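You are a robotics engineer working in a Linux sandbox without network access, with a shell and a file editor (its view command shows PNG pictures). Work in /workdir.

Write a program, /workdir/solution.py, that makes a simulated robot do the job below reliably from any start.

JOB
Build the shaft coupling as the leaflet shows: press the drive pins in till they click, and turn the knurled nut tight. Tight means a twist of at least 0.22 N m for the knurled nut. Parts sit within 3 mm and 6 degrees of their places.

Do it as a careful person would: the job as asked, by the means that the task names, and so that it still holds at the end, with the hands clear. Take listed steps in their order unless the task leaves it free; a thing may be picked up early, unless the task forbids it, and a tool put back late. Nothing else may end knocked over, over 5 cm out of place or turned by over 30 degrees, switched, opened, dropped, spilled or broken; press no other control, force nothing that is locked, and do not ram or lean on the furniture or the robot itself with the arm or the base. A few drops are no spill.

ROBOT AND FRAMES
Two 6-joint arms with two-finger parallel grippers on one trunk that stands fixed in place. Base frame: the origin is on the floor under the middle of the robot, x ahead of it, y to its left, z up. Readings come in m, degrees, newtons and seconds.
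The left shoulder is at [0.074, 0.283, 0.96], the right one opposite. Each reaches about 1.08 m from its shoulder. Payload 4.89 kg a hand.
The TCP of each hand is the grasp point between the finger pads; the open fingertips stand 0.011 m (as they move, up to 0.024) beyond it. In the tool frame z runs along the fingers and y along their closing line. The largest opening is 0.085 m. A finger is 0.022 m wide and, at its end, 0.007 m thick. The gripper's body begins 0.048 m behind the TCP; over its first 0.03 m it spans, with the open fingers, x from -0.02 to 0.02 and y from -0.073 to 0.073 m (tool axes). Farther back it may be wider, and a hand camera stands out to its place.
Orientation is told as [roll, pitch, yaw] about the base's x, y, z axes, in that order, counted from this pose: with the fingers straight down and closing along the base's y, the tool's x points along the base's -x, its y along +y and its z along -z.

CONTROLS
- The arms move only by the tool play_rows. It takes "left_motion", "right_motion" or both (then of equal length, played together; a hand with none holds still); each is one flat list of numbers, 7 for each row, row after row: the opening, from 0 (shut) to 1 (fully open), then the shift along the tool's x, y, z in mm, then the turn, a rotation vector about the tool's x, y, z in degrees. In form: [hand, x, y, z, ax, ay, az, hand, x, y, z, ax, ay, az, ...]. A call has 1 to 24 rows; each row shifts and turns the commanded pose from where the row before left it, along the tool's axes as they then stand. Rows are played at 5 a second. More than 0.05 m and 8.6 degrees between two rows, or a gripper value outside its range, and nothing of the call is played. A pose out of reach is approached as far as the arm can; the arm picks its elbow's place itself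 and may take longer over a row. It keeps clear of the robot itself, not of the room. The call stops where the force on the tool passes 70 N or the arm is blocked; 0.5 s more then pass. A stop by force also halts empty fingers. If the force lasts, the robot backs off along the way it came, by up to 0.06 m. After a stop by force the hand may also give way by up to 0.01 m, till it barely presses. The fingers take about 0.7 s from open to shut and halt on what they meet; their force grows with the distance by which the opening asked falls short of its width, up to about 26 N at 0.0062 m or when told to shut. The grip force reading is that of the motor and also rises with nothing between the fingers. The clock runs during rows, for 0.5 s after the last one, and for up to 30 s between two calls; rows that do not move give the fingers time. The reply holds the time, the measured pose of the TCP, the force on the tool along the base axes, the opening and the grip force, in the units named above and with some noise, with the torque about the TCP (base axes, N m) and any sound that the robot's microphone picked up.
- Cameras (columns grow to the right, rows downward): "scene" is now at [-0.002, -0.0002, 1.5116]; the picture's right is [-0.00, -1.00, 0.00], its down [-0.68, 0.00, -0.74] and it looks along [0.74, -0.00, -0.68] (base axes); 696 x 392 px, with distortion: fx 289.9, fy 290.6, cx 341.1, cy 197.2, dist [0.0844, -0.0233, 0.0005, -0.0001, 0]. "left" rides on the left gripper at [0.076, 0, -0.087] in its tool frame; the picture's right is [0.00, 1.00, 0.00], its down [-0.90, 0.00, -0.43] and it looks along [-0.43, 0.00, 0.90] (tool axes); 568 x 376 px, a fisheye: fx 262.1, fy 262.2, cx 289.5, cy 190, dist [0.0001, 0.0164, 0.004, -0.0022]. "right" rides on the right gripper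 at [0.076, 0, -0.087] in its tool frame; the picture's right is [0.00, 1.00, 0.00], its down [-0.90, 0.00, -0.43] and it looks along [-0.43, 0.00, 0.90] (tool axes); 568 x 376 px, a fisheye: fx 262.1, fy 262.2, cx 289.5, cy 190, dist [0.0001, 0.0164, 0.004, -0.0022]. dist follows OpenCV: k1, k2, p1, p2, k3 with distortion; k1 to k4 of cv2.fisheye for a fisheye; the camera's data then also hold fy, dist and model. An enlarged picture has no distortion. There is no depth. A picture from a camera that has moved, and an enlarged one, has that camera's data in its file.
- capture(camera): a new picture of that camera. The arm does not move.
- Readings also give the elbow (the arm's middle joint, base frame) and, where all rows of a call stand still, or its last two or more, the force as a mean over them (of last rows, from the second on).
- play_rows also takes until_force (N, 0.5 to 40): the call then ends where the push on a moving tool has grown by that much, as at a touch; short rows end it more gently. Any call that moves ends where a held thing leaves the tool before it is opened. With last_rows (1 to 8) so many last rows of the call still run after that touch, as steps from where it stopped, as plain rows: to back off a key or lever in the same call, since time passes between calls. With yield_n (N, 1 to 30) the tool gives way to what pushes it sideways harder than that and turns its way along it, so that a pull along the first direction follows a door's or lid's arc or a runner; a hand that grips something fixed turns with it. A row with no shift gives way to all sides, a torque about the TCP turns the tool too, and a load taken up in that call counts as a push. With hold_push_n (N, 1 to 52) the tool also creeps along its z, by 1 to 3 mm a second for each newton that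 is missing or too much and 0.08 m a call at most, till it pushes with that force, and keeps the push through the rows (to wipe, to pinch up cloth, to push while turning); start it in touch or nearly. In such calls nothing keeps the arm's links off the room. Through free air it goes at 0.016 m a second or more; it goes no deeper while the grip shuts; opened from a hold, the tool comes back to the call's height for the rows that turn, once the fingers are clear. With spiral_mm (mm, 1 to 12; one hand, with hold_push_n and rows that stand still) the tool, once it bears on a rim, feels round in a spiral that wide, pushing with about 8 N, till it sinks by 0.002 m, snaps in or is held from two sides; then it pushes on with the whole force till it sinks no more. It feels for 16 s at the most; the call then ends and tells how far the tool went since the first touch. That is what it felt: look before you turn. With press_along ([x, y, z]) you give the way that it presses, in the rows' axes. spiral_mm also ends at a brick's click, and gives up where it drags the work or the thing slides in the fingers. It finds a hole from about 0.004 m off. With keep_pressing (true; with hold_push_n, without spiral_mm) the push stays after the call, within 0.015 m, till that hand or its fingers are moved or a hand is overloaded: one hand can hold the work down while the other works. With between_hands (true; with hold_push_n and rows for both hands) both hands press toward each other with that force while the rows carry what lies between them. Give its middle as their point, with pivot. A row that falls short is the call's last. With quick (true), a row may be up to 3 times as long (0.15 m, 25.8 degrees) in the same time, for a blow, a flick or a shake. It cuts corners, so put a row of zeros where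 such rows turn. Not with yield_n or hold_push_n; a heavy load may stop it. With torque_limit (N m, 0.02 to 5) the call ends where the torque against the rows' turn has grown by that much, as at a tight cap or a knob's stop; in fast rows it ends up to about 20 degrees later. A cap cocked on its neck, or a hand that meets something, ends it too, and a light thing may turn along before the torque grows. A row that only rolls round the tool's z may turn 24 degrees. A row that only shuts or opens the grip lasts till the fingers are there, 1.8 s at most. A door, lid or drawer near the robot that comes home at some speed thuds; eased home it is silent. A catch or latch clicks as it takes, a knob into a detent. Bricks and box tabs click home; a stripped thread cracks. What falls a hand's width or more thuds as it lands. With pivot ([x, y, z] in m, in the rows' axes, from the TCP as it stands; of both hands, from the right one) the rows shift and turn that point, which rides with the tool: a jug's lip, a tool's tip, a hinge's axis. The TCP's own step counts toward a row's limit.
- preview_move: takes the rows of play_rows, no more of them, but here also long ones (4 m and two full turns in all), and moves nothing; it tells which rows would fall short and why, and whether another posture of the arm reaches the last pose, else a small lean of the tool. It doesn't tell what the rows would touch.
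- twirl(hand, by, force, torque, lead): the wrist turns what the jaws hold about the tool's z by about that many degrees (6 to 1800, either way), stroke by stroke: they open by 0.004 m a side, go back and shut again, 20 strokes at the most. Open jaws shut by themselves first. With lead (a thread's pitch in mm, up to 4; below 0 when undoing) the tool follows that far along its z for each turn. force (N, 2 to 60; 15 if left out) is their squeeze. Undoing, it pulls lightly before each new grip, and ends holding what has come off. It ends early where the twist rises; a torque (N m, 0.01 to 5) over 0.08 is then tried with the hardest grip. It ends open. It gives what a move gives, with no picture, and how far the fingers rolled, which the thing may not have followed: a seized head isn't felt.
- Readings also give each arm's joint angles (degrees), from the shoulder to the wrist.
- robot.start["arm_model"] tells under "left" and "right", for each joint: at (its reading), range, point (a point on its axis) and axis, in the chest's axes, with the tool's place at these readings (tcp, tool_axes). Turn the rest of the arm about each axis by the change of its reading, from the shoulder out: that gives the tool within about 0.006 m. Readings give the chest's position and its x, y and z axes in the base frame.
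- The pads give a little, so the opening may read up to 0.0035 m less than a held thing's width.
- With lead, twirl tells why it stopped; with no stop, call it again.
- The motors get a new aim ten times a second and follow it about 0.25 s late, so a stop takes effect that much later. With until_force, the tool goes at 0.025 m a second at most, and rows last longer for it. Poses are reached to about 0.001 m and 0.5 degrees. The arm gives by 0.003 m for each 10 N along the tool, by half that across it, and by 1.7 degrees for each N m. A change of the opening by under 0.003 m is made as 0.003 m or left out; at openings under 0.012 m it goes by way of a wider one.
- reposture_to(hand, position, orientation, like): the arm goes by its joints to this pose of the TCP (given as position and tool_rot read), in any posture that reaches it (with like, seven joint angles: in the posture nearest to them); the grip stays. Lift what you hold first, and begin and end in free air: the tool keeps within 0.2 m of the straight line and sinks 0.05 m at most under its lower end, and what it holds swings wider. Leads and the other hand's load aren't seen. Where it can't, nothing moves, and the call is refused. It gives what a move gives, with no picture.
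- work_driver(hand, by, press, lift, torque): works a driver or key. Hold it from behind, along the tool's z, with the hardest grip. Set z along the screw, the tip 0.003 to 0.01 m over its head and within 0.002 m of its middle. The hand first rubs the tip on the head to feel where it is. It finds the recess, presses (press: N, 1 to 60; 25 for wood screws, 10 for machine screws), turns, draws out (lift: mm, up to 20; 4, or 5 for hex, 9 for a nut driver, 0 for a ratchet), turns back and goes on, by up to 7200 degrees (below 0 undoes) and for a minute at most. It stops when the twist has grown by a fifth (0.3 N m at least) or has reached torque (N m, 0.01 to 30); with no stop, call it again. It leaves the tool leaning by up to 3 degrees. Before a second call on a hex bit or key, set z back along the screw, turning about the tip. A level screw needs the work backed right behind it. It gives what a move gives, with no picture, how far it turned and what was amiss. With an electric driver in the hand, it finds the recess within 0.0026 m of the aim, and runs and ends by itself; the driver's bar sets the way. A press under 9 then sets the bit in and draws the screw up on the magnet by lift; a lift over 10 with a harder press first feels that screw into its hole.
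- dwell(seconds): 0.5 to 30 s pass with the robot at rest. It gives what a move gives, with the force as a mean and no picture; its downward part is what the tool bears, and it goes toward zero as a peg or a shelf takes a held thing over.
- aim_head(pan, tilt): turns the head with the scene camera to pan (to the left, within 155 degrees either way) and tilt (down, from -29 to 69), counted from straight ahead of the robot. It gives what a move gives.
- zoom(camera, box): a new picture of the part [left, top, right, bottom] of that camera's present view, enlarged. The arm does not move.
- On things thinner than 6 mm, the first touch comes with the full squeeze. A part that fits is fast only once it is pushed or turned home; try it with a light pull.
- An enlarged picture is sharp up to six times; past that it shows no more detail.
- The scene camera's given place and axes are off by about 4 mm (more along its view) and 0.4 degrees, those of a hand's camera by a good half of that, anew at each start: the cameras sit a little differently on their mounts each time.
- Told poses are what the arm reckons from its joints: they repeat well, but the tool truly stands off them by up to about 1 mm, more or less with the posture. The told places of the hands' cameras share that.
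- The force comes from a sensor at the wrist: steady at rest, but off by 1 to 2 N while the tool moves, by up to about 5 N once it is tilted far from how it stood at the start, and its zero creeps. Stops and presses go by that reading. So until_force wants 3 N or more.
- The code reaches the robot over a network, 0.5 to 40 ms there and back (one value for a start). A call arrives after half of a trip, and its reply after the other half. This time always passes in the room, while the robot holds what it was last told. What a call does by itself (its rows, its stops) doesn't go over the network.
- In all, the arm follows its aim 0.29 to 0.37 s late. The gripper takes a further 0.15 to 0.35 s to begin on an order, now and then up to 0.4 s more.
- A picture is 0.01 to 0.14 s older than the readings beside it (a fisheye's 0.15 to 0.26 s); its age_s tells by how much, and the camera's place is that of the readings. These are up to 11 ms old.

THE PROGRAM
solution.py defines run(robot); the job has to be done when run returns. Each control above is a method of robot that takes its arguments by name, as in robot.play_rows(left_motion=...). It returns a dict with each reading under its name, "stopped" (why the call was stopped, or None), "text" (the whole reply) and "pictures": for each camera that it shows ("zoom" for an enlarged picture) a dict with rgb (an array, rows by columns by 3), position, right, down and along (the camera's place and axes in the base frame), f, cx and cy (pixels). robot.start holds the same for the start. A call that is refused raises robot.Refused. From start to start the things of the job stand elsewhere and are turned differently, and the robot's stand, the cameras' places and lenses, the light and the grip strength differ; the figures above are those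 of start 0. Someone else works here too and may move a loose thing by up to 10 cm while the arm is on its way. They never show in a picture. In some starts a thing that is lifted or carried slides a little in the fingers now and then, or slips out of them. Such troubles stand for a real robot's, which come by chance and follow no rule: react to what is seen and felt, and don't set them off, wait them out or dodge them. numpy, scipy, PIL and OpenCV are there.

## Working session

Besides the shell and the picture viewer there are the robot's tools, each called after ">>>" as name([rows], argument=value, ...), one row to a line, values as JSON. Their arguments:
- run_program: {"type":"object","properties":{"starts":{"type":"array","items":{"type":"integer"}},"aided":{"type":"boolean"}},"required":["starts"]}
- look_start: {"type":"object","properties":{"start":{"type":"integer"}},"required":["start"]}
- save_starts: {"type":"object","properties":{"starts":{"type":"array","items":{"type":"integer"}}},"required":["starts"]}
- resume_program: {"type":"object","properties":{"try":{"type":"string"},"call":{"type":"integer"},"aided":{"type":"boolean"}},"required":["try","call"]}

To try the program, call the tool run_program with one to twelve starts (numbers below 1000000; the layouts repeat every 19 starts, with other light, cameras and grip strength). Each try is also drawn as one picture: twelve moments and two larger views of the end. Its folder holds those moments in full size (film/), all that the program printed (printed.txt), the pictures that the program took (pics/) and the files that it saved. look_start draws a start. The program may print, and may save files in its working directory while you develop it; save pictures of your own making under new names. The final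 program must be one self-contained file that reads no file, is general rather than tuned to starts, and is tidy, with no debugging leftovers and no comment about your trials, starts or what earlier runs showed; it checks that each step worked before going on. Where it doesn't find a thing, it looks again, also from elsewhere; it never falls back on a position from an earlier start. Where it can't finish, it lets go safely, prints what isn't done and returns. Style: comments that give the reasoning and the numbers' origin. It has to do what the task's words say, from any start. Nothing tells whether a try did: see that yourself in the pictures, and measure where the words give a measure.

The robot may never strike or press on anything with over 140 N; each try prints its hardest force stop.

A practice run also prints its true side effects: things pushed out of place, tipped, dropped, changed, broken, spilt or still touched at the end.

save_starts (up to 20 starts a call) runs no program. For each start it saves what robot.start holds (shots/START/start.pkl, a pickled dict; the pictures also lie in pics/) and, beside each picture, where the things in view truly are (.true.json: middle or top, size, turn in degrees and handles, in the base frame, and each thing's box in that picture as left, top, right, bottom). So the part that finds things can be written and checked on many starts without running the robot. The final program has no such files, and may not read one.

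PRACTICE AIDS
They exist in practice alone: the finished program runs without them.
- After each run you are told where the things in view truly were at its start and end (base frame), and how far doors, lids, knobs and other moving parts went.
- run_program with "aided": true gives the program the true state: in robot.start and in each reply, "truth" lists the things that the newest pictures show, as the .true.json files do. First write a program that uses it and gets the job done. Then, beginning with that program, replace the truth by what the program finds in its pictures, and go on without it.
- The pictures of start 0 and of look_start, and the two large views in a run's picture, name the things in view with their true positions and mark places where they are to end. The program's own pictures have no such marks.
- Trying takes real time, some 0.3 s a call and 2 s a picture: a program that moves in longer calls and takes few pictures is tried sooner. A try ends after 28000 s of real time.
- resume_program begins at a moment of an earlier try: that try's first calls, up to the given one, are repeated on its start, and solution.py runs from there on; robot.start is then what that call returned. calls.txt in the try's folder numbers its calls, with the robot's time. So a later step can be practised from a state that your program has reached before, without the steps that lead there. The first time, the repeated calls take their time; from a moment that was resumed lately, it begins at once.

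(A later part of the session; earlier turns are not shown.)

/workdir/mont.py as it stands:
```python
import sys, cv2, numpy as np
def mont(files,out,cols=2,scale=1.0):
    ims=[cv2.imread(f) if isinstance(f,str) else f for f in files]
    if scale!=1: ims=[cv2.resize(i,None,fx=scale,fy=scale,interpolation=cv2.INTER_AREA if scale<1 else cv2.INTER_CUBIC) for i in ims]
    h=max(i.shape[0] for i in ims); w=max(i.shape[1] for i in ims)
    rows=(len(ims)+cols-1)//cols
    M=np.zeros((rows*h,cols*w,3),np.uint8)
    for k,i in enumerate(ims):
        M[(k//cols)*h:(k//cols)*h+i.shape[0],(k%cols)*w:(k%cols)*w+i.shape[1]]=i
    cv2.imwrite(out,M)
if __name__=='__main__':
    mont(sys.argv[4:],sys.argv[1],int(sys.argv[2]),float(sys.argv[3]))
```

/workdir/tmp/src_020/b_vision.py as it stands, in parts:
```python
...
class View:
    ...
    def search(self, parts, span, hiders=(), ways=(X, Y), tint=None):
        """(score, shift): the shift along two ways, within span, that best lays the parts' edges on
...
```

```bash
cd /workdir && awk '/^#####/{p=($2 ~ /start(218)$/)} p' tmp/s22.txt | grep -n -i "hub" | cut -c1-170 | head -14; echo; awk '/^#####/{p=($2 ~ /start(221)$/)} p' tmp/s22.txt | cut -c1-150 | grep -v "find \[\|scene \[\|around \[" | head -60
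```

```text
1:##### 022_start218 layout 9  Stopped: Unfinished('a hub flange would not go in') | Not done: 1 x hub flange, 1 x collared bush, 1 x thick washer, 1 x knurled nut
73:   [566 1026s] == hub flange right tilt 0 cost 1.4 [ 0.71  -0.4
74:     [574 1047s] INJECT hub flange [-0.004 -0.024 0.148]
79:     [594 1075s] find [0, 0, 0, 1, 1, 1, 1] [('hub flange',  ([ 0.796, -0.061, 0.799]),  ([ 0.27, -0.66, 0.7 ]))] strange []
80:   [594 1075s] == hub flange right tilt 0 cost 1.4 [ 0.796 -0.0
82:   [599 1098s] == hub flange right tilt 0 cost 1.4 [ 0.795 -0.0
84:   [605 1107s] == hub flange right tilt 0 cost 1.4 [ 0.794 -0.0
86:   [611 1116s] == hub flange right tilt 0 cost 1.4 [ 0.794 -0.0
88:   [617 1126s] == hub flange right tilt 0 cost 1.4 [ 0.794 -0.0
90:   [623 1134s] == hub flange right tilt 0 cost 1.4 [ 0.793 -0.0
92:   [629 1144s] == hub flange right tilt 0 cost 1.4 [ 0.793 -0.0
94:   [635 1153s] == hub flange right tilt 0 cost 1.4 [ 0.793 -0.0
96:   [641 1162s] == hub flange right tilt 0 cost 1.4 [ 0.793 -0.0
98:   [647 1171s] == hub flange right tilt 0 cost 1.4 [ 0.792 -0.0

##### 022_start221 layout 12  Stopped: Unfinished('a collared bush would not go in') | Not done: 1 x collared bush, 1 x thick washer, 1 x knurled nut
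     [39 78s] == drive pin right tilt -50 cost 5.8 [0.695 0.094 0.747] 
     [52 107s] pressed 22 False -11.3 [-6.4 -2. 18.2] 
     [53 124s] pressed 30 True 0.9 [7.8 4.4 5. ] 
     [57 128s] inspect 0.40 [-0.4 0.1 0.6]
   [78 170s] == drive pin left tilt 0 cost 0.3 [0.819 0.499 0.7
     [87 189s] held 0.65 [-1.7 0.8 3.4] [0.2 1.3 0. ]
   [99 207s] == drive pin left tilt 0 cost 0.3 [0.72  0.407 0.7
     [108 226s] held 0.58 [-1.8 0.7 3.4] [ 0.3 1.2 -0. ]
     [110 228s] held 0.60 [ 1.5 -0.1 -2.4] [-0. -0.9 -0. ]
   [155 299s] == rubber bush left tilt 10 cost 1.7 [0.958 0.205
     [157 303s] not there
   [158 303s] == rubber bush left tilt 20 cost 2.4 [0.946 0.088
     [163 316s] * play_rows stopped in row 1 (left hand): the held thing left the tool; the commanded pose is now the measured one [] []
   [182 342s] == rubber bush left tilt 0 cost 0.8 [0.781 0.457 
     [187 355s] * play_rows stopped in row 1 (left hand): the held thing left the tool; the commanded pose is now the measured one [] []
     [210 387s] inspect 0.96 [0.1 0. 2.7]
     [210 387s] TAMP
     [217 398s] inspect 0.96 [ 0.1 -0.1 2.8]
     [230 414s] inspect 0.16 [-0.3 -0. 2.1]
     [230 414s] inspect 0.26 [ 0.2 0.1 -0.2]
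     [230 414s] inspect 0.14 [ 0. -0. 0.5]
     [230 414s] inspect 0.97 [-0.1 0.1 3.4]
     [230 414s] inspect 0.15 [ 0.3 -0. 1.3]
   [230 414s] == rubber bush left tilt 0 cost 0.6 [0.833 0.055 
     [246 446s] inspect 0.96 [ 0.3 -0. 2.7]
     [246 446s] TAMP
     [253 456s] inspect 0.96 [ 0.1 -0.2 2.4]
   [253 456s] == rubber bush left tilt 0 cost 1.5 [0.958 0.441 
     [258 471s] * play_rows stopped in row 1 (left hand): the held thing left the tool; the commanded pose is now the measured one [] []
   [300 531s] == rubber bush left tilt 0 cost 1.1 [0.664 0.244 
     [305 542s] * play_rows stopped in row 1 (left hand): the held thing left the tool; the commanded pose is now the measured one [] []
   [326 569s] == rubber bush left tilt 0 cost 1.3 [0.919 0.243 
     [331 578s] * play_rows stopped in row 1 (left hand): the held thing left the tool; the commanded pose is now the measured one [] []
   [353 607s] == spacer ring left tilt 0 cost 6.1 [0.692 0.164 
     [361 625s] INJECT spacer ring [-0. -0. 0.094]
     [362 626s] LOST at [0.831 0.1 0.875]
     [380 651s] inspect 0.89 [ 0.4 0.2 -1.5]
   [380 651s] == hub flange right tilt 20 cost 2.5 [ 0.887 -0.0
     [391 680s] INJECT hub flange [-0.001 0. 0.147]
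     [392 682s] * play_rows ['heard: snap, thud'] []
     [392 682s] LOST at [0.829 0.099 0.894]
     [411 709s] inspect 0.83 [0.7 0.4 1.4]
   [411 709s] == collared bush right tilt 10 cost 3.9 [ 0.799 -
     [420 733s] INJECT collared bush [-0.037 -0.402 0.047]
     [421 735s] LOST at [ 0.798 -0.256 0.848]
   [426 743s] == collared bush right tilt 10 cost 3.3 [ 0.8   -
     [428 746s] sight 0.25 [ 0.802 -0.35 0.758] [ 2.5 -7.1 -0. ] [0. 0. 1.] ('err',  ([-3.8, -3.8, -0.8]))
     [432 752s] BAD GRIP
   [434 756s] == collared bush right tilt 10 cost 3.3 [ 0.802 -
     [437 759s] sight 0.24 [ 0.802 -0.35 0.758] [-0.1 -0.1 -0. ] [0. 0. 1.] ('err',  ([-3.9, -3.9, -0.8]))
     [441 767s] BAD GRIP
   [443 770s] == collared bush right tilt 10 cost 3.3 [ 0.802 -
     [446 773s] sight 0.25 [ 0.802 -0.349 0.758] [-0. 0.4 0. ] [0. 0. 1.] ('err',  ([-3.9, -3.5, -0.8]))
     [450 780s] BAD GRIP
   [452 784s] == collared bush right tilt 10 cost 3.3 [ 0.802 -
     [455 787s] sight 0.25 [ 0.801 -0.349 0.758] [-0.7 0.4 0.1] [0. 0. 1.] ('err',  ([-4.6, -3.1, -0.7]))
     [459 794s] BAD GRIP
   [461 797s] == collared bush right tilt 10 cost 3.3 [ 0.801 -
     [464 800s] sight 0.25 [ 0.802 -0.349 0.758] [ 0.4 -0.3 -0.1] [0. 0. 1.] 
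```

```bash
cd /workdir && awk '/^#####/{p=($2 ~ /start(220)$/)} p' tmp/s22.txt | cut -c1-150 | grep -v "scene \[\|around \[" | head -50
```

```text
##### 022_start220 layout 11  Stopped: Unfinished('a rubber bush would not go in') | Not done: 1 x rubber bush, 1 x spacer ring, 1 x hub flange, 1 x c
   [116 209s] == drive pin left tilt 0 cost 0.4 [0.724 0.238 0.
     [124 224s] INJECT drive pin [0.039 0.022 0.036]
     [125 226s] LOST at [0.869 0.123 0.817]
   [140 241s] == drive pin left tilt 0 cost 1.1 [0.689 0.167 0.
     [148 261s] * play_rows ['heard: snap'] []
     [152 264s] NOT IN
     [165 282s] == drive pin left tilt -10 cost 5.9 [0.917 0.129 0.747] SPOT [0.78 0.276 0.748]
     [167 288s] not there
     [181 304s] find [0, 6, 1, 1, 1, 1, 1] [] strange []
   [207 345s] == rubber bush left tilt 10 cost 1.7 [0.976 0.332
     [229 380s] INJECT rubber bush [ 0.037 -0.022 0.054]
     [230 382s] LOST at [0.867 0.08 0.834]
   [235 390s] == rubber bush left tilt 10 cost 2.8 [0.896 0.069
     [246 407s] held 0.27 [ 5.5 0. 13.1] [-0. -0.7 0. ]
     [248 409s] held 0.27 [ 5.3 0.4 13.9] [ -0.1 -14. 0. ]
     [250 414s] held not seen 0.25
     [250 414s] LOST at [0.846 0.152 0.859]
   [265 430s] == rubber bush left tilt -10 cost 4.1 [0.927 0.08
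     [268 440s] not there
     [282 456s] inspect 0.16 [ 0. -0. 1.4]
     [282 456s] inspect 0.26 [ 0.3 -0.1 -0.4]
     [282 456s] inspect 0.14 [-0.3 -0.1 1.2]
     [282 456s] inspect 0.24 [ 0.3 0.1 -2.7]
     [282 456s] inspect 0.44 [ 0.3 0.1 22.2]
     [282 456s] find [0, 5, 1, 1, 1, 1, 1] [] strange []
   [282 456s] == rubber bush left tilt 10 cost 2.5 [0.898 0.071
     [293 474s] held not seen 0.25
     [293 474s] LOST at [0.869 0.079 0.834]
   [359 567s] == rubber bush left tilt 0 cost 0.8 [0.646 0.16  
     [373 588s] * play_rows stopped in row 1 (left hand): the held thing left the tool; the commanded pose is now the measured one [] []
   [390 609s] == rubber bush left tilt 0 cost 1.0 [0.686 0.094 
     [401 626s] * play_rows stopped in row 1 (left hand): the held thing left the tool; the commanded pose is now the measured one [] []
     [413 641s] == rubber bush left tilt -10 cost 8.1 [0.894 0.068 0.754] SPOT [0.771 0.278 0.75 ]
     [415 649s] sight 0.39 [0.893 0.068 0.754] [0. 0. 0.] [-0.87 0.48 0. ] ('err',  ([ 22.8, -12.1, -41.2]))
     [421 660s] held not seen 0.25
     [421 660s] LOST at [0.762 0.281 0.801]
     [438 683s] inspect 0.55 [ 0.4 0.2 19.2]
     [438 683s] find [0, 1, 1, 1, 1, 1, 1] [] strange []
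   [438 683s] == rubber bush left tilt 20 cost 7.0 [0.895 0.073
     [440 687s] sight 0.11 [0.895 0.073 0.754] [0. 0. 0.] [0. 0. 1.] ('err',  ([ 25.3, -7.2, -41. ]))
     [440 687s] not there
     [441 687s] == rubber bush left tilt -80 cost 9.4 [0.921 0.073 0.75 ] SPOT [0.771 0.278 0.75 ]
     [443 690s] not there
   [444 690s] == rubber bush left tilt 0 cost 3.1 [0.88  0.048 
     [446 695s] not there
     [460 712s] inspect 0.56 [ 0.4 0.1 19.1]
     [460 712s] find [0, 1, 1, 1, 1, 1, 1] [] strange []
   [460 712s] == rubber bush left tilt 10 cost 3.2 [0.895 0.072
     [462 715s] sight 0.18 [0.896 0.073 0.754] [0. 0. 0.] [0. 0. 1.] ('err',  ([ 25.5, -7.1, -41.1]))
```

```bash
cd /workdir && ls runs/022_start217/v0{558,560,597}* runs/022_start218/v059* runs/022_start218/v060*; sed -n '/^\[594 /,/^\[611 /p' runs/022_start218/log.txt | cut -c1-200; python3 mont.py tmp/m.png 3 0.9 runs/022_start217/v0558* runs/022_start217/v0560* runs/022_start217/v0597* runs/022_start218/v0594* runs/022_start218/v0596* runs/022_start220/v0438*
```

```text
runs/022_start217/v0558_find.jpg
runs/022_start217/v0560_find.jpg
runs/022_start217/v0597_find.jpg
runs/022_start218/v0591_scene.jpg
runs/022_start218/v0594_find.jpg
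runs/022_start218/v0596_sight.jpg
runs/022_start218/v0602_sight.jpg
runs/022_start218/v0608_sight.jpg
[594 1075s] coupling 0.58 [ 0.3  -0.18 -0.  ] [ 0.   0.  -0.1]
[594 1075s] inspect 0.20 [ 0.3 -0.1  0.1]
[594 1075s] find [0, 0, 0, 1, 1, 1, 1] [('hub flange', array([ 0.796, -0.061,  0.799]), array([ 0.27, -0.66,  0.7 ]))] strange []
[594 1075s] == hub flange right tilt 0 cost 1.4 [ 0.796 -0.061  0.799] 
[596 1092s] sight 0.47 [ 0.795 -0.06   0.8  ] [-1.   1.5  1. ] [ 0.27 -0.66  0.7 ] ('err', array([-1.3,  0.2, -0.9]))
[598 1096s] BUMP [ 0.9 -0.6 20.3]
[599 1098s] == hub flange right tilt 0 cost 1.4 [ 0.795 -0.06   0.8  ] 
[602 1100s] sight 0.46 [ 0.794 -0.06   0.8  ] [-0.5 -0.7  0.3] [ 0.24 -0.67  0.71] ('err', array([-0.9, -0.5, -0.7]))
[604 1105s] BUMP [ 0.5 -0.7 19.5]
[605 1107s] == hub flange right tilt 0 cost 1.4 [ 0.794 -0.06   0.8  ] 
[608 1110s] sight 0.45 [ 0.794 -0.06   0.8  ] [-0.3  0.   0.1] [ 0.23 -0.67  0.71] ('err', array([-1.2, -0.4, -0.6]))
[610 1115s] BUMP [ 0.3 -1.3 19.9]
[611 1116s] == hub flange right tilt 0 cost 1.4 [ 0.794 -0.06   0.8  ] 
```

View /workdir/tmp/m.png

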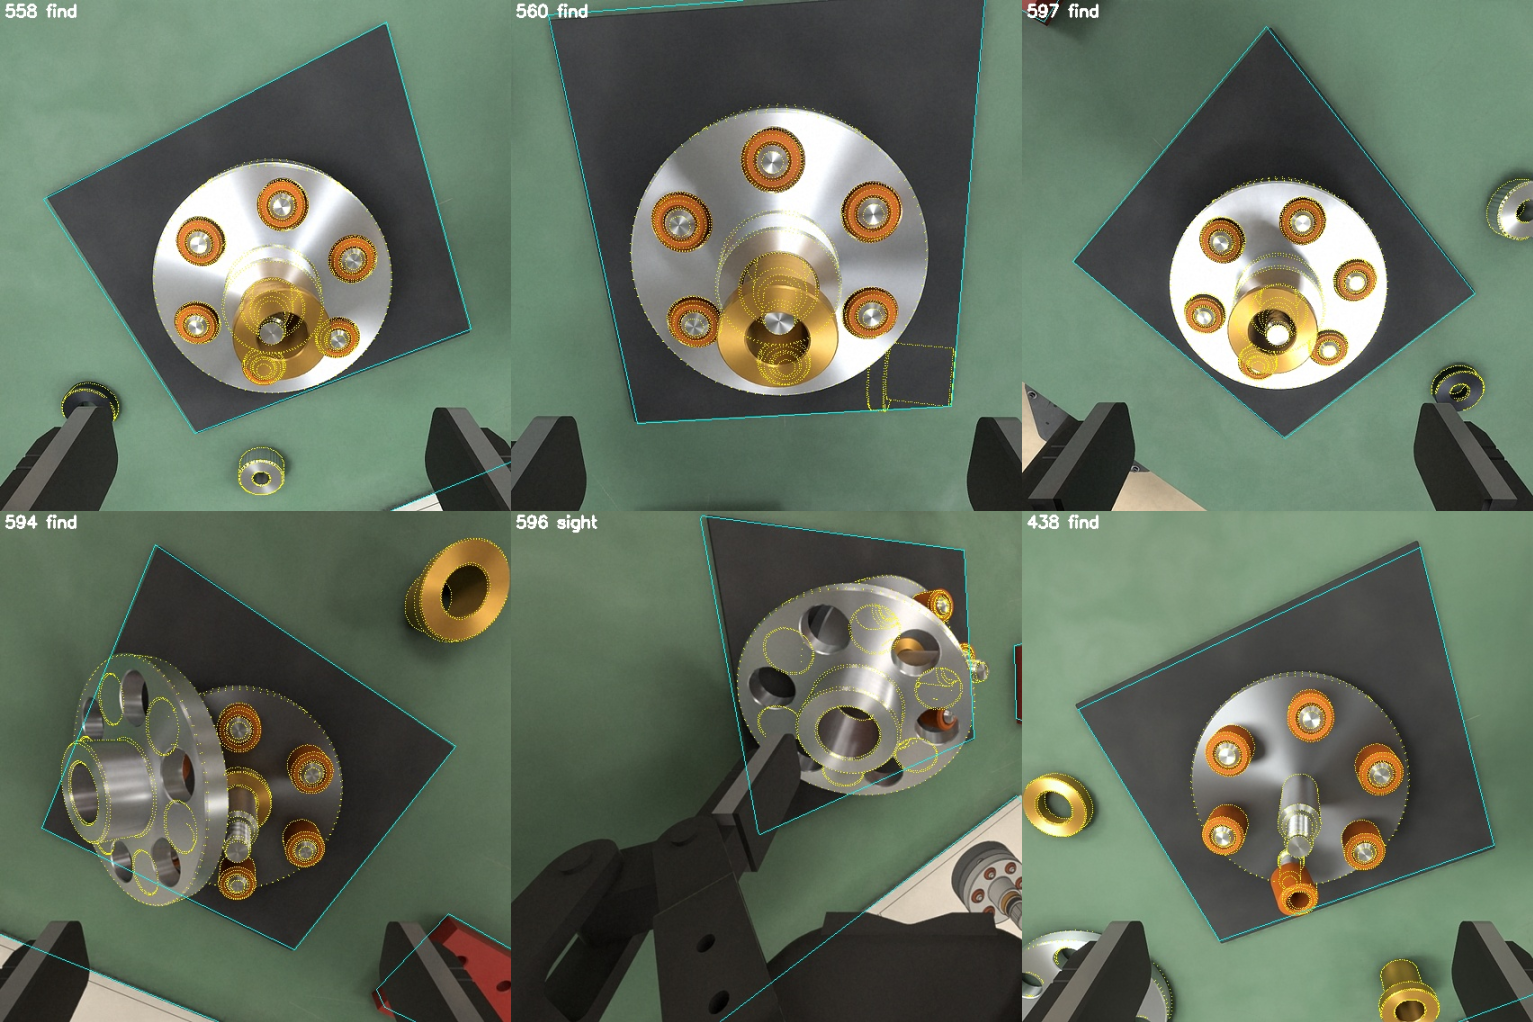

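```bash
cd /workdir && cat > tmp/st.py <<'E'
import glob,re,collections,numpy as np
S=collections.defaultdict(list); H=collections.defaultdict(list); P=[]
for f in glob.glob('runs/02[0-2]_*/log.txt'):
    kind=None
    for l in open(f):
        m=re.search(r'\] == (\w+ \w+) \w+ tilt (-?\d+)',l)
        if m: kind=m[1]; tilt=int(m[2])
        m=re.search(r"\] sight (-?[\d.]+) .*\[([^\]]*)\] \('err', array\(\[([^\]]*)\]",l)
        if m:
            e=np.linalg.norm([float(x) for x in m[3].split(',')]); az=abs(float(m[2].split()[2]))
            S[kind,'up' if az>.97 else 'lying','true' if e<4 else 'wrong'].append(float(m[1]))
        m=re.search(r'\] held ([\d.]+)',l)
        if m: H[kind].append(float(m[1]))
        if kind=='drive pin' and 'pressed' in l and (abs(tilt)>=30): P.append((f[5:17],tilt,l.strip()[:90]))
for k in sorted(S): print(k,len(S[k]),np.percentile(S[k],[0,3,10,50,90,100]).round(2))
for k in H: print('held',k,len(H[k]),np.percentile(H[k],[0,3,10,50,90,100]).round(2))
for p in P: print(*p)
E
python3 tmp/st.py
```

```text
Traceback (most recent call last):
  File "/workdir/tmp/st.py", line 15, in <module>
    for k in sorted(S): print(k,len(S[k]),np.percentile(S[k],[0,3,10,50,90,100]).round(2))
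             ~~~~~~^^^
TypeError: '<' not supported between instances of 'NoneType' and 'str'
```

```bash
cd /workdir && sed -i 's/kind=None/kind="?"; tilt=0/' tmp/st.py && python3 tmp/st.py | cut -c1-120 | head -90; ls runs | tail -30 | tr '\n' ' '
```

```text
('?', 'up', 'true') 2 [0.91 0.91 0.91 0.91 0.91 0.91]
('collared bush', 'lying', 'true') 1 [0.84 0.84 0.84 0.84 0.84 0.84]
('collared bush', 'up', 'true') 17 [0.83 0.84 0.86 0.88 0.9  0.93]
('collared bush', 'up', 'wrong') 10 [0.24 0.24 0.24 0.25 0.27 0.28]
('drive pin', 'lying', 'true') 28 [0.2  0.25 0.3  0.57 0.67 0.77]
('drive pin', 'up', 'true') 144 [0.5  0.56 0.59 0.69 0.76 0.83]
('hub flange', 'lying', 'true') 12 [0.45 0.45 0.45 0.46 0.46 0.47]
('hub flange', 'up', 'true') 23 [0.73 0.74 0.75 0.78 0.8  0.81]
('knurled nut', 'lying', 'true') 1 [0.59 0.59 0.59 0.59 0.59 0.59]
('knurled nut', 'up', 'true') 5 [0.56 0.56 0.58 0.6  0.63 0.63]
('rubber bush', 'lying', 'true') 20 [0.67 0.73 0.79 0.89 0.93 0.95]
('rubber bush', 'lying', 'wrong') 5 [0.35 0.35 0.37 0.42 0.6  0.62]
('rubber bush', 'up', 'true') 147 [0.28 0.85 0.87 0.91 0.95 0.97]
('rubber bush', 'up', 'wrong') 12 [-0.09 -0.06  0.02  0.17  0.47  0.72]
('spacer ring', 'lying', 'true') 1 [0.5 0.5 0.5 0.5 0.5 0.5]
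('spacer ring', 'up', 'true') 19 [0.84 0.86 0.9  0.93 0.94 0.95]
('thick washer', 'up', 'true') 16 [0.33 0.46 0.61 0.77 0.82 0.83]
held drive pin 159 [0.27 0.52 0.55 0.64 0.71 0.79]
held rubber bush 188 [0.25 0.3  0.71 0.84 0.9  0.93]
held spacer ring 17 [0.38 0.61 0.86 0.88 0.9  0.91]
held hub flange 42 [0.55 0.6  0.66 0.69 0.7  0.71]
held collared bush 14 [0.77 0.78 0.79 0.84 0.86 0.89]
held thick washer 14 [0.77 0.77 0.78 0.8  0.84 0.85]
held knurled nut 29 [0.57 0.6  0.61 0.65 0.72 0.77]
022_start213 30 [54 106s] pressed 22 False -8.1 [-6.6  0.  20.1] heard: snap
022_start213 -50 [165 304s] pressed 22 False -11.4 [-3.7 -0.9 14.3]
022_start213 -50 [166 320s] pressed 30 True -0.5 [ -6.7 -10.    4.2]
020_start196 -40 [55 114s] pressed 22 False -6.6 [-6.1 -2.5 21.3] heard: snap
022_start214 -50 [153 307s] pressed 22 False -12.5 [-3.8 -2.8 17.9] heard: snap
022_start215 -40 [55 113s] pressed 22 False -7.0 [-6.1 -1.7 21.9] heard: snap
022_start221 -50 [52 107s] pressed 22 False -11.3 [-6.4 -2.  18.2]
022_start221 -50 [53 124s] pressed 30 True 0.9 [7.8 4.4 5. ]
022_start211 -50 [178 324s] pressed 22 False -11.2 [-6.   0.5 17.6] heard: snap
020_start205 30 [54 116s] pressed 22 False -7.1 [-7.6 -2.5 21.7] heard: snap
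020_start207 -40 [56 120s] pressed 22 False -6.9 [-5.1 -0.2 21.1] heard: snap
020_start199 -60 [168 309s] pressed 22 False -13.6 [-3.5  0.1 14.6] heard: snap
020_start204 60 [136 261s] pressed 22 False -9.5 [-3.5 -4.7 17.7] heard: snap
022_start212 -60 [72 146s] pressed 22 False -7.4 [-3.4  0.2 21.8] heard: snap
022_start212 -50 [91 184s] pressed 22 False -7.2 [-1.8 -4.5 21.5] heard: snap
020_start193 -60 [72 147s] pressed 22 False -7.1 [-2.4  1.6 22. ] heard: snap
020_start193 -50 [91 186s] pressed 22 False -6.8 [-5.5  0.2 21.2] heard: snap
020_start200 30 [71 144s] pressed 22 False -6.0 [-4.4  3.8 22.1] heard: snap
020_start200 60 [182 350s] pressed 22 False -9.7 [-3.1  1.3 18.8] heard: snap
020_start209 30 [54 106s] pressed 22 False -6.9 [-6.4 -2.2 20.8] heard: snap
019_start197 019_start198 019_start199 019_start200 020_start192 020_start193 020_start196 020_start199 020_start200 020_start201 020_start203 020_start204 020_start205 020_start206 020_start207 020_start209 021_start201 021_start209 022_start210 022_start211 022_start212 022_start213 022_start214 022_start215 022_start216 022_start217 022_start218 022_start219 022_start220 022_start221 
```

```bash
cd /workdir && cp -r src tmp/src_022 && cat dev/ed.py dev/state.py dev/t_stuck.py dev/t_hunt.py dev/t_survey.py resume.sh build.sh
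```

```text
def edit(p, pairs):
    s=open(p).read()
    for a,b in pairs:
        assert s.count(a)==1,(p,a,s.count(a))
        s=s.replace(a,b)
    open(p,'w').write(s)
def between(p, a, b, new):
    s=open(p).read(); i=s.index(a); j=s.index(b,i) if b else len(s)
    open(p,'w').write(s[:i]+new+s[j:])
exec(open('/workdir/dev/load.py').read()); exec(open('/workdir/dev/debug.py').read())
class R: pass
def restore(path, f=1e9):
    S=pickle.load(open(path,'rb'))
    r=R(); r.start=dict(pickle.load(open('/workdir/shots/0/start.pkl','rb'))); r.start.update(S['reading'])
    job=Job(r); b=job.bench=Bench.__new__(Bench)
    b.height=S['height']; b.base=Part('base',S['base']); b.strange=[]; b.mat_colour=S.get('mat_colour',np.array([.15,.13,-.8]))
    b.fitted=[Part(*p) for p in S['fitted']]; b.loose=[Part(*p) for p in S['loose']]; b.free_seats=[Part(*p) for p in S['seats']]
    for k,(T,h) in S['boxes'].items(): setattr(b,k,Box(T,h))
    for a,m,p in zip(job.arms,S['mounts'],S['parked']): a.mount=m; a.parked=p
    job.scene_shift=S['shift']; job.planner=Planner(b,job.arms)
    T=S['told']
    v=View(shrunk(dict(rgb=cv2.imdecode(S['png'],1),f=S['f'],cx=S['centre'][0],cy=S['centre'][1],position=T[:3,3],right=T[:3,0],down=T[:3,1],along=T[:3,2]),f),inverse(T)@S['T'],[Box(*h) for h in S['hiders']])
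    job.S=S
    for p,k in zip(b.loose,S.get('perched',[])): p.perched=k
    job.held=[Part(*p) for p in S['held']]
    return job,v
def setT(job,arm,T,opening=None):
    job.reading[arm.hand+'_position']=T[:3,3]; job.reading[arm.hand+'_tool_rot']=Rotation.from_matrix(T[:3,:3]@FINGERS_DOWN.T).as_euler('xyz',degrees=True)
    job.reading[arm.hand+'_joint angles']=arm.kinematics.solve(T,0)[0]
    if opening is not None: job.reading[arm.hand+'_gripper_width']=opening
exec(open('/workdir/dev/state.py').read())
import sys
for path,kind in [a.split(':') for a in sys.argv[1:]]:
    job,v=restore(path); kind=[k for k in NEEDED if kind in k][0]
    for p in job.bench.loose: p.cramped=p.perched
    t0=time.time(); p=job.planner.choose(kind)
    print(path,'%.0fs'%(time.time()-t0),p and (p.arm.hand,p.tilt,round(p.cost,1),p.part.cramped,round(p.width*1e3),p.part.middle.round(3),p.places[0].middle.round(3),p.places[0].axis.round(2)))
exec(open('dev/state.py').read())
import time
def dbg(*a): pass
DEBUG=True
for n in '0103_find 0105_find 0108_find 0126_find 0284_find 0360_find'.split():
    job,v=restore('runs/015_start3/s%s.pkl'%n, 0.125/(0.2*MM)); b=job.bench; b.loose=[p for p in b.loose if not p.perched]
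    t=time.time(); print(n); b.hunt(v,'drive pin',b.base.foot,0.075);  b.hunt(v,'drive pin',b.base.foot,0.075); t1=time.time()
    for p in b.loose:
        if p.perched:
            pl=None
            for places in itertools.chain([b.seats(p.kind)], job.planner.spots(p)):
                if pl:=job.planner.plan(p,places): break
            print('   plan',pl and (pl.cost,pl.tilt,pl.width,pl.places[0] in b.free_seats),'%.1fs %.1fs'%((t1-t)/2,time.time()-t1))
exec(open('dev/load.py').read())
import time
def draw(v,b):
    im=np.uint8(np.clip(v.rgb[...,::-1],0,255)).copy()
    for p in b.coupling()+b.loose:
        pts,_,_=v.outline([p],b.things(but=[p,b.mat]))
        for u in v.project(pts): cv2.circle(im,tuple(np.int32(u.round())),0,(0,255,255),-1)
        cv2.putText(im,p.kind[:9],tuple(np.int32(v.project(p.middle))+[14,0]),0,.4,(255,255,255))
    for t in [b.mat,b.rack,b.leaflet,b.face()]+b.strange:
        cv2.polylines(im,[np.int32(hull(np.clip(v.project(t.hulls()[0]),-1e4,1e4)))],True,(255,0,255) if t in b.strange else (255,255,0))
    return im
def report(b,truth):
    from collections import Counter
    c=Counter(p.kind for p in b.loose); errs=[]
    for t in truth:
        ps=[p for p in b.loose if p.kind==t['name']]
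        if not ps: print('  MISSING',t['name']); continue
        p=min(ps,key=lambda p:gap(p.middle,t['centre'])); e=(p.middle-t['centre'])*1e3; errs.append(e)
        lean=np.degrees(np.arccos(np.clip(p.axis[2],-1,1)))
        if abs(lean-t['tilt'])>8 or np.linalg.norm(e)>25: print('  WRONG',t,p.middle.round(3),lean)
    errs=np.array(errs)
    print('  counts ok' if c==NEEDED else f'  COUNTS {dict(c)}','strange',[(s.middle.round(2)[:2],(s.half*2e3).round()[:2]) for s in b.strange],'err mean',errs.mean(0).round(1),'max dev',np.abs(errs-errs.mean(0)).max(0).round(1))
if __name__=='__main__':
  DEBUG=len(sys.argv)==2
  for n in [int(a) for a in sys.argv[1:]] or (1,3,5,6,10,12,13,15,17,18):
    D=pickle.load(open(f'runs/009_start{n}/survey.pkl','rb'))
    t0=time.time(); v=View(stitch(D['tiles'][0],D['tiles'][1:],1300)); b=Bench(v); t1=time.time(); b.survey(v)
    L=b.leaflet
    print(n,'t %.1f %.1f'%(t1-t0,time.time()-t1),'base',b.base.foot.round(3),round(wrap(azimuth(b.base.T[:3,0]),60),1),round(v.score([b.base]),2),'mat',(b.mat.half*2e3).round(),(b.mat.middle-b.base.foot).round(3),'rack',(b.rack.half*2e3).round(),'leaflet',(L.half*2e3).round(),'lean %.1f yaw %.1f'%(np.degrees(np.arccos(L.T[2,2])),azimuth(L.T[:3,0])),'top',b.top.middle.round(2),(b.top.half*2).round(2))
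    report(b,D['truth'])
    cv2.imwrite(f'tmp/sv{n}.png',draw(v,b))
    if len(sys.argv)>1 or 1:
        ims=[]
        off=np.median([min((p.middle-t['centre'] for p in b.loose if p.kind==t['name']),key=np.linalg.norm) for t in D['truth']],0); off[2]=0
        M=pose(-off); b.loose=[p.moved(M) for p in b.loose]; b.base=b.base.moved(M); b.mat=b.mat.moved(M); b.rack=b.rack.moved(M); b.leaflet=b.leaflet.moved(M)
        for pic,T,op in D['hand']:
            hv=View(pic,hiders=[Box(T@x.T,x.half+.6*MM) for x in hand_boxes(op)][:12]); b.survey(hv); ims.append(draw(hv,b))
        report(b,D['truth']); mont(ims,f'tmp/hv{n}.png',2)
#!/bin/bash
# usage: resume.sh FOLDER CALL  (CALL = number of an sNNNN dump with empty hands)
cd /workdir; ./build.sh dev/debug.py dev/resume.py; echo "RESUME = ('$1', $2)" >> solution.py
#!/bin/bash
# usage: build.sh extra.py ...   (concatenates the sources and any extra files into solution.py)
cd /workdir; cat src/[a-z]_*.py "$@" > solution.py; python3 -m py_compile solution.py
```

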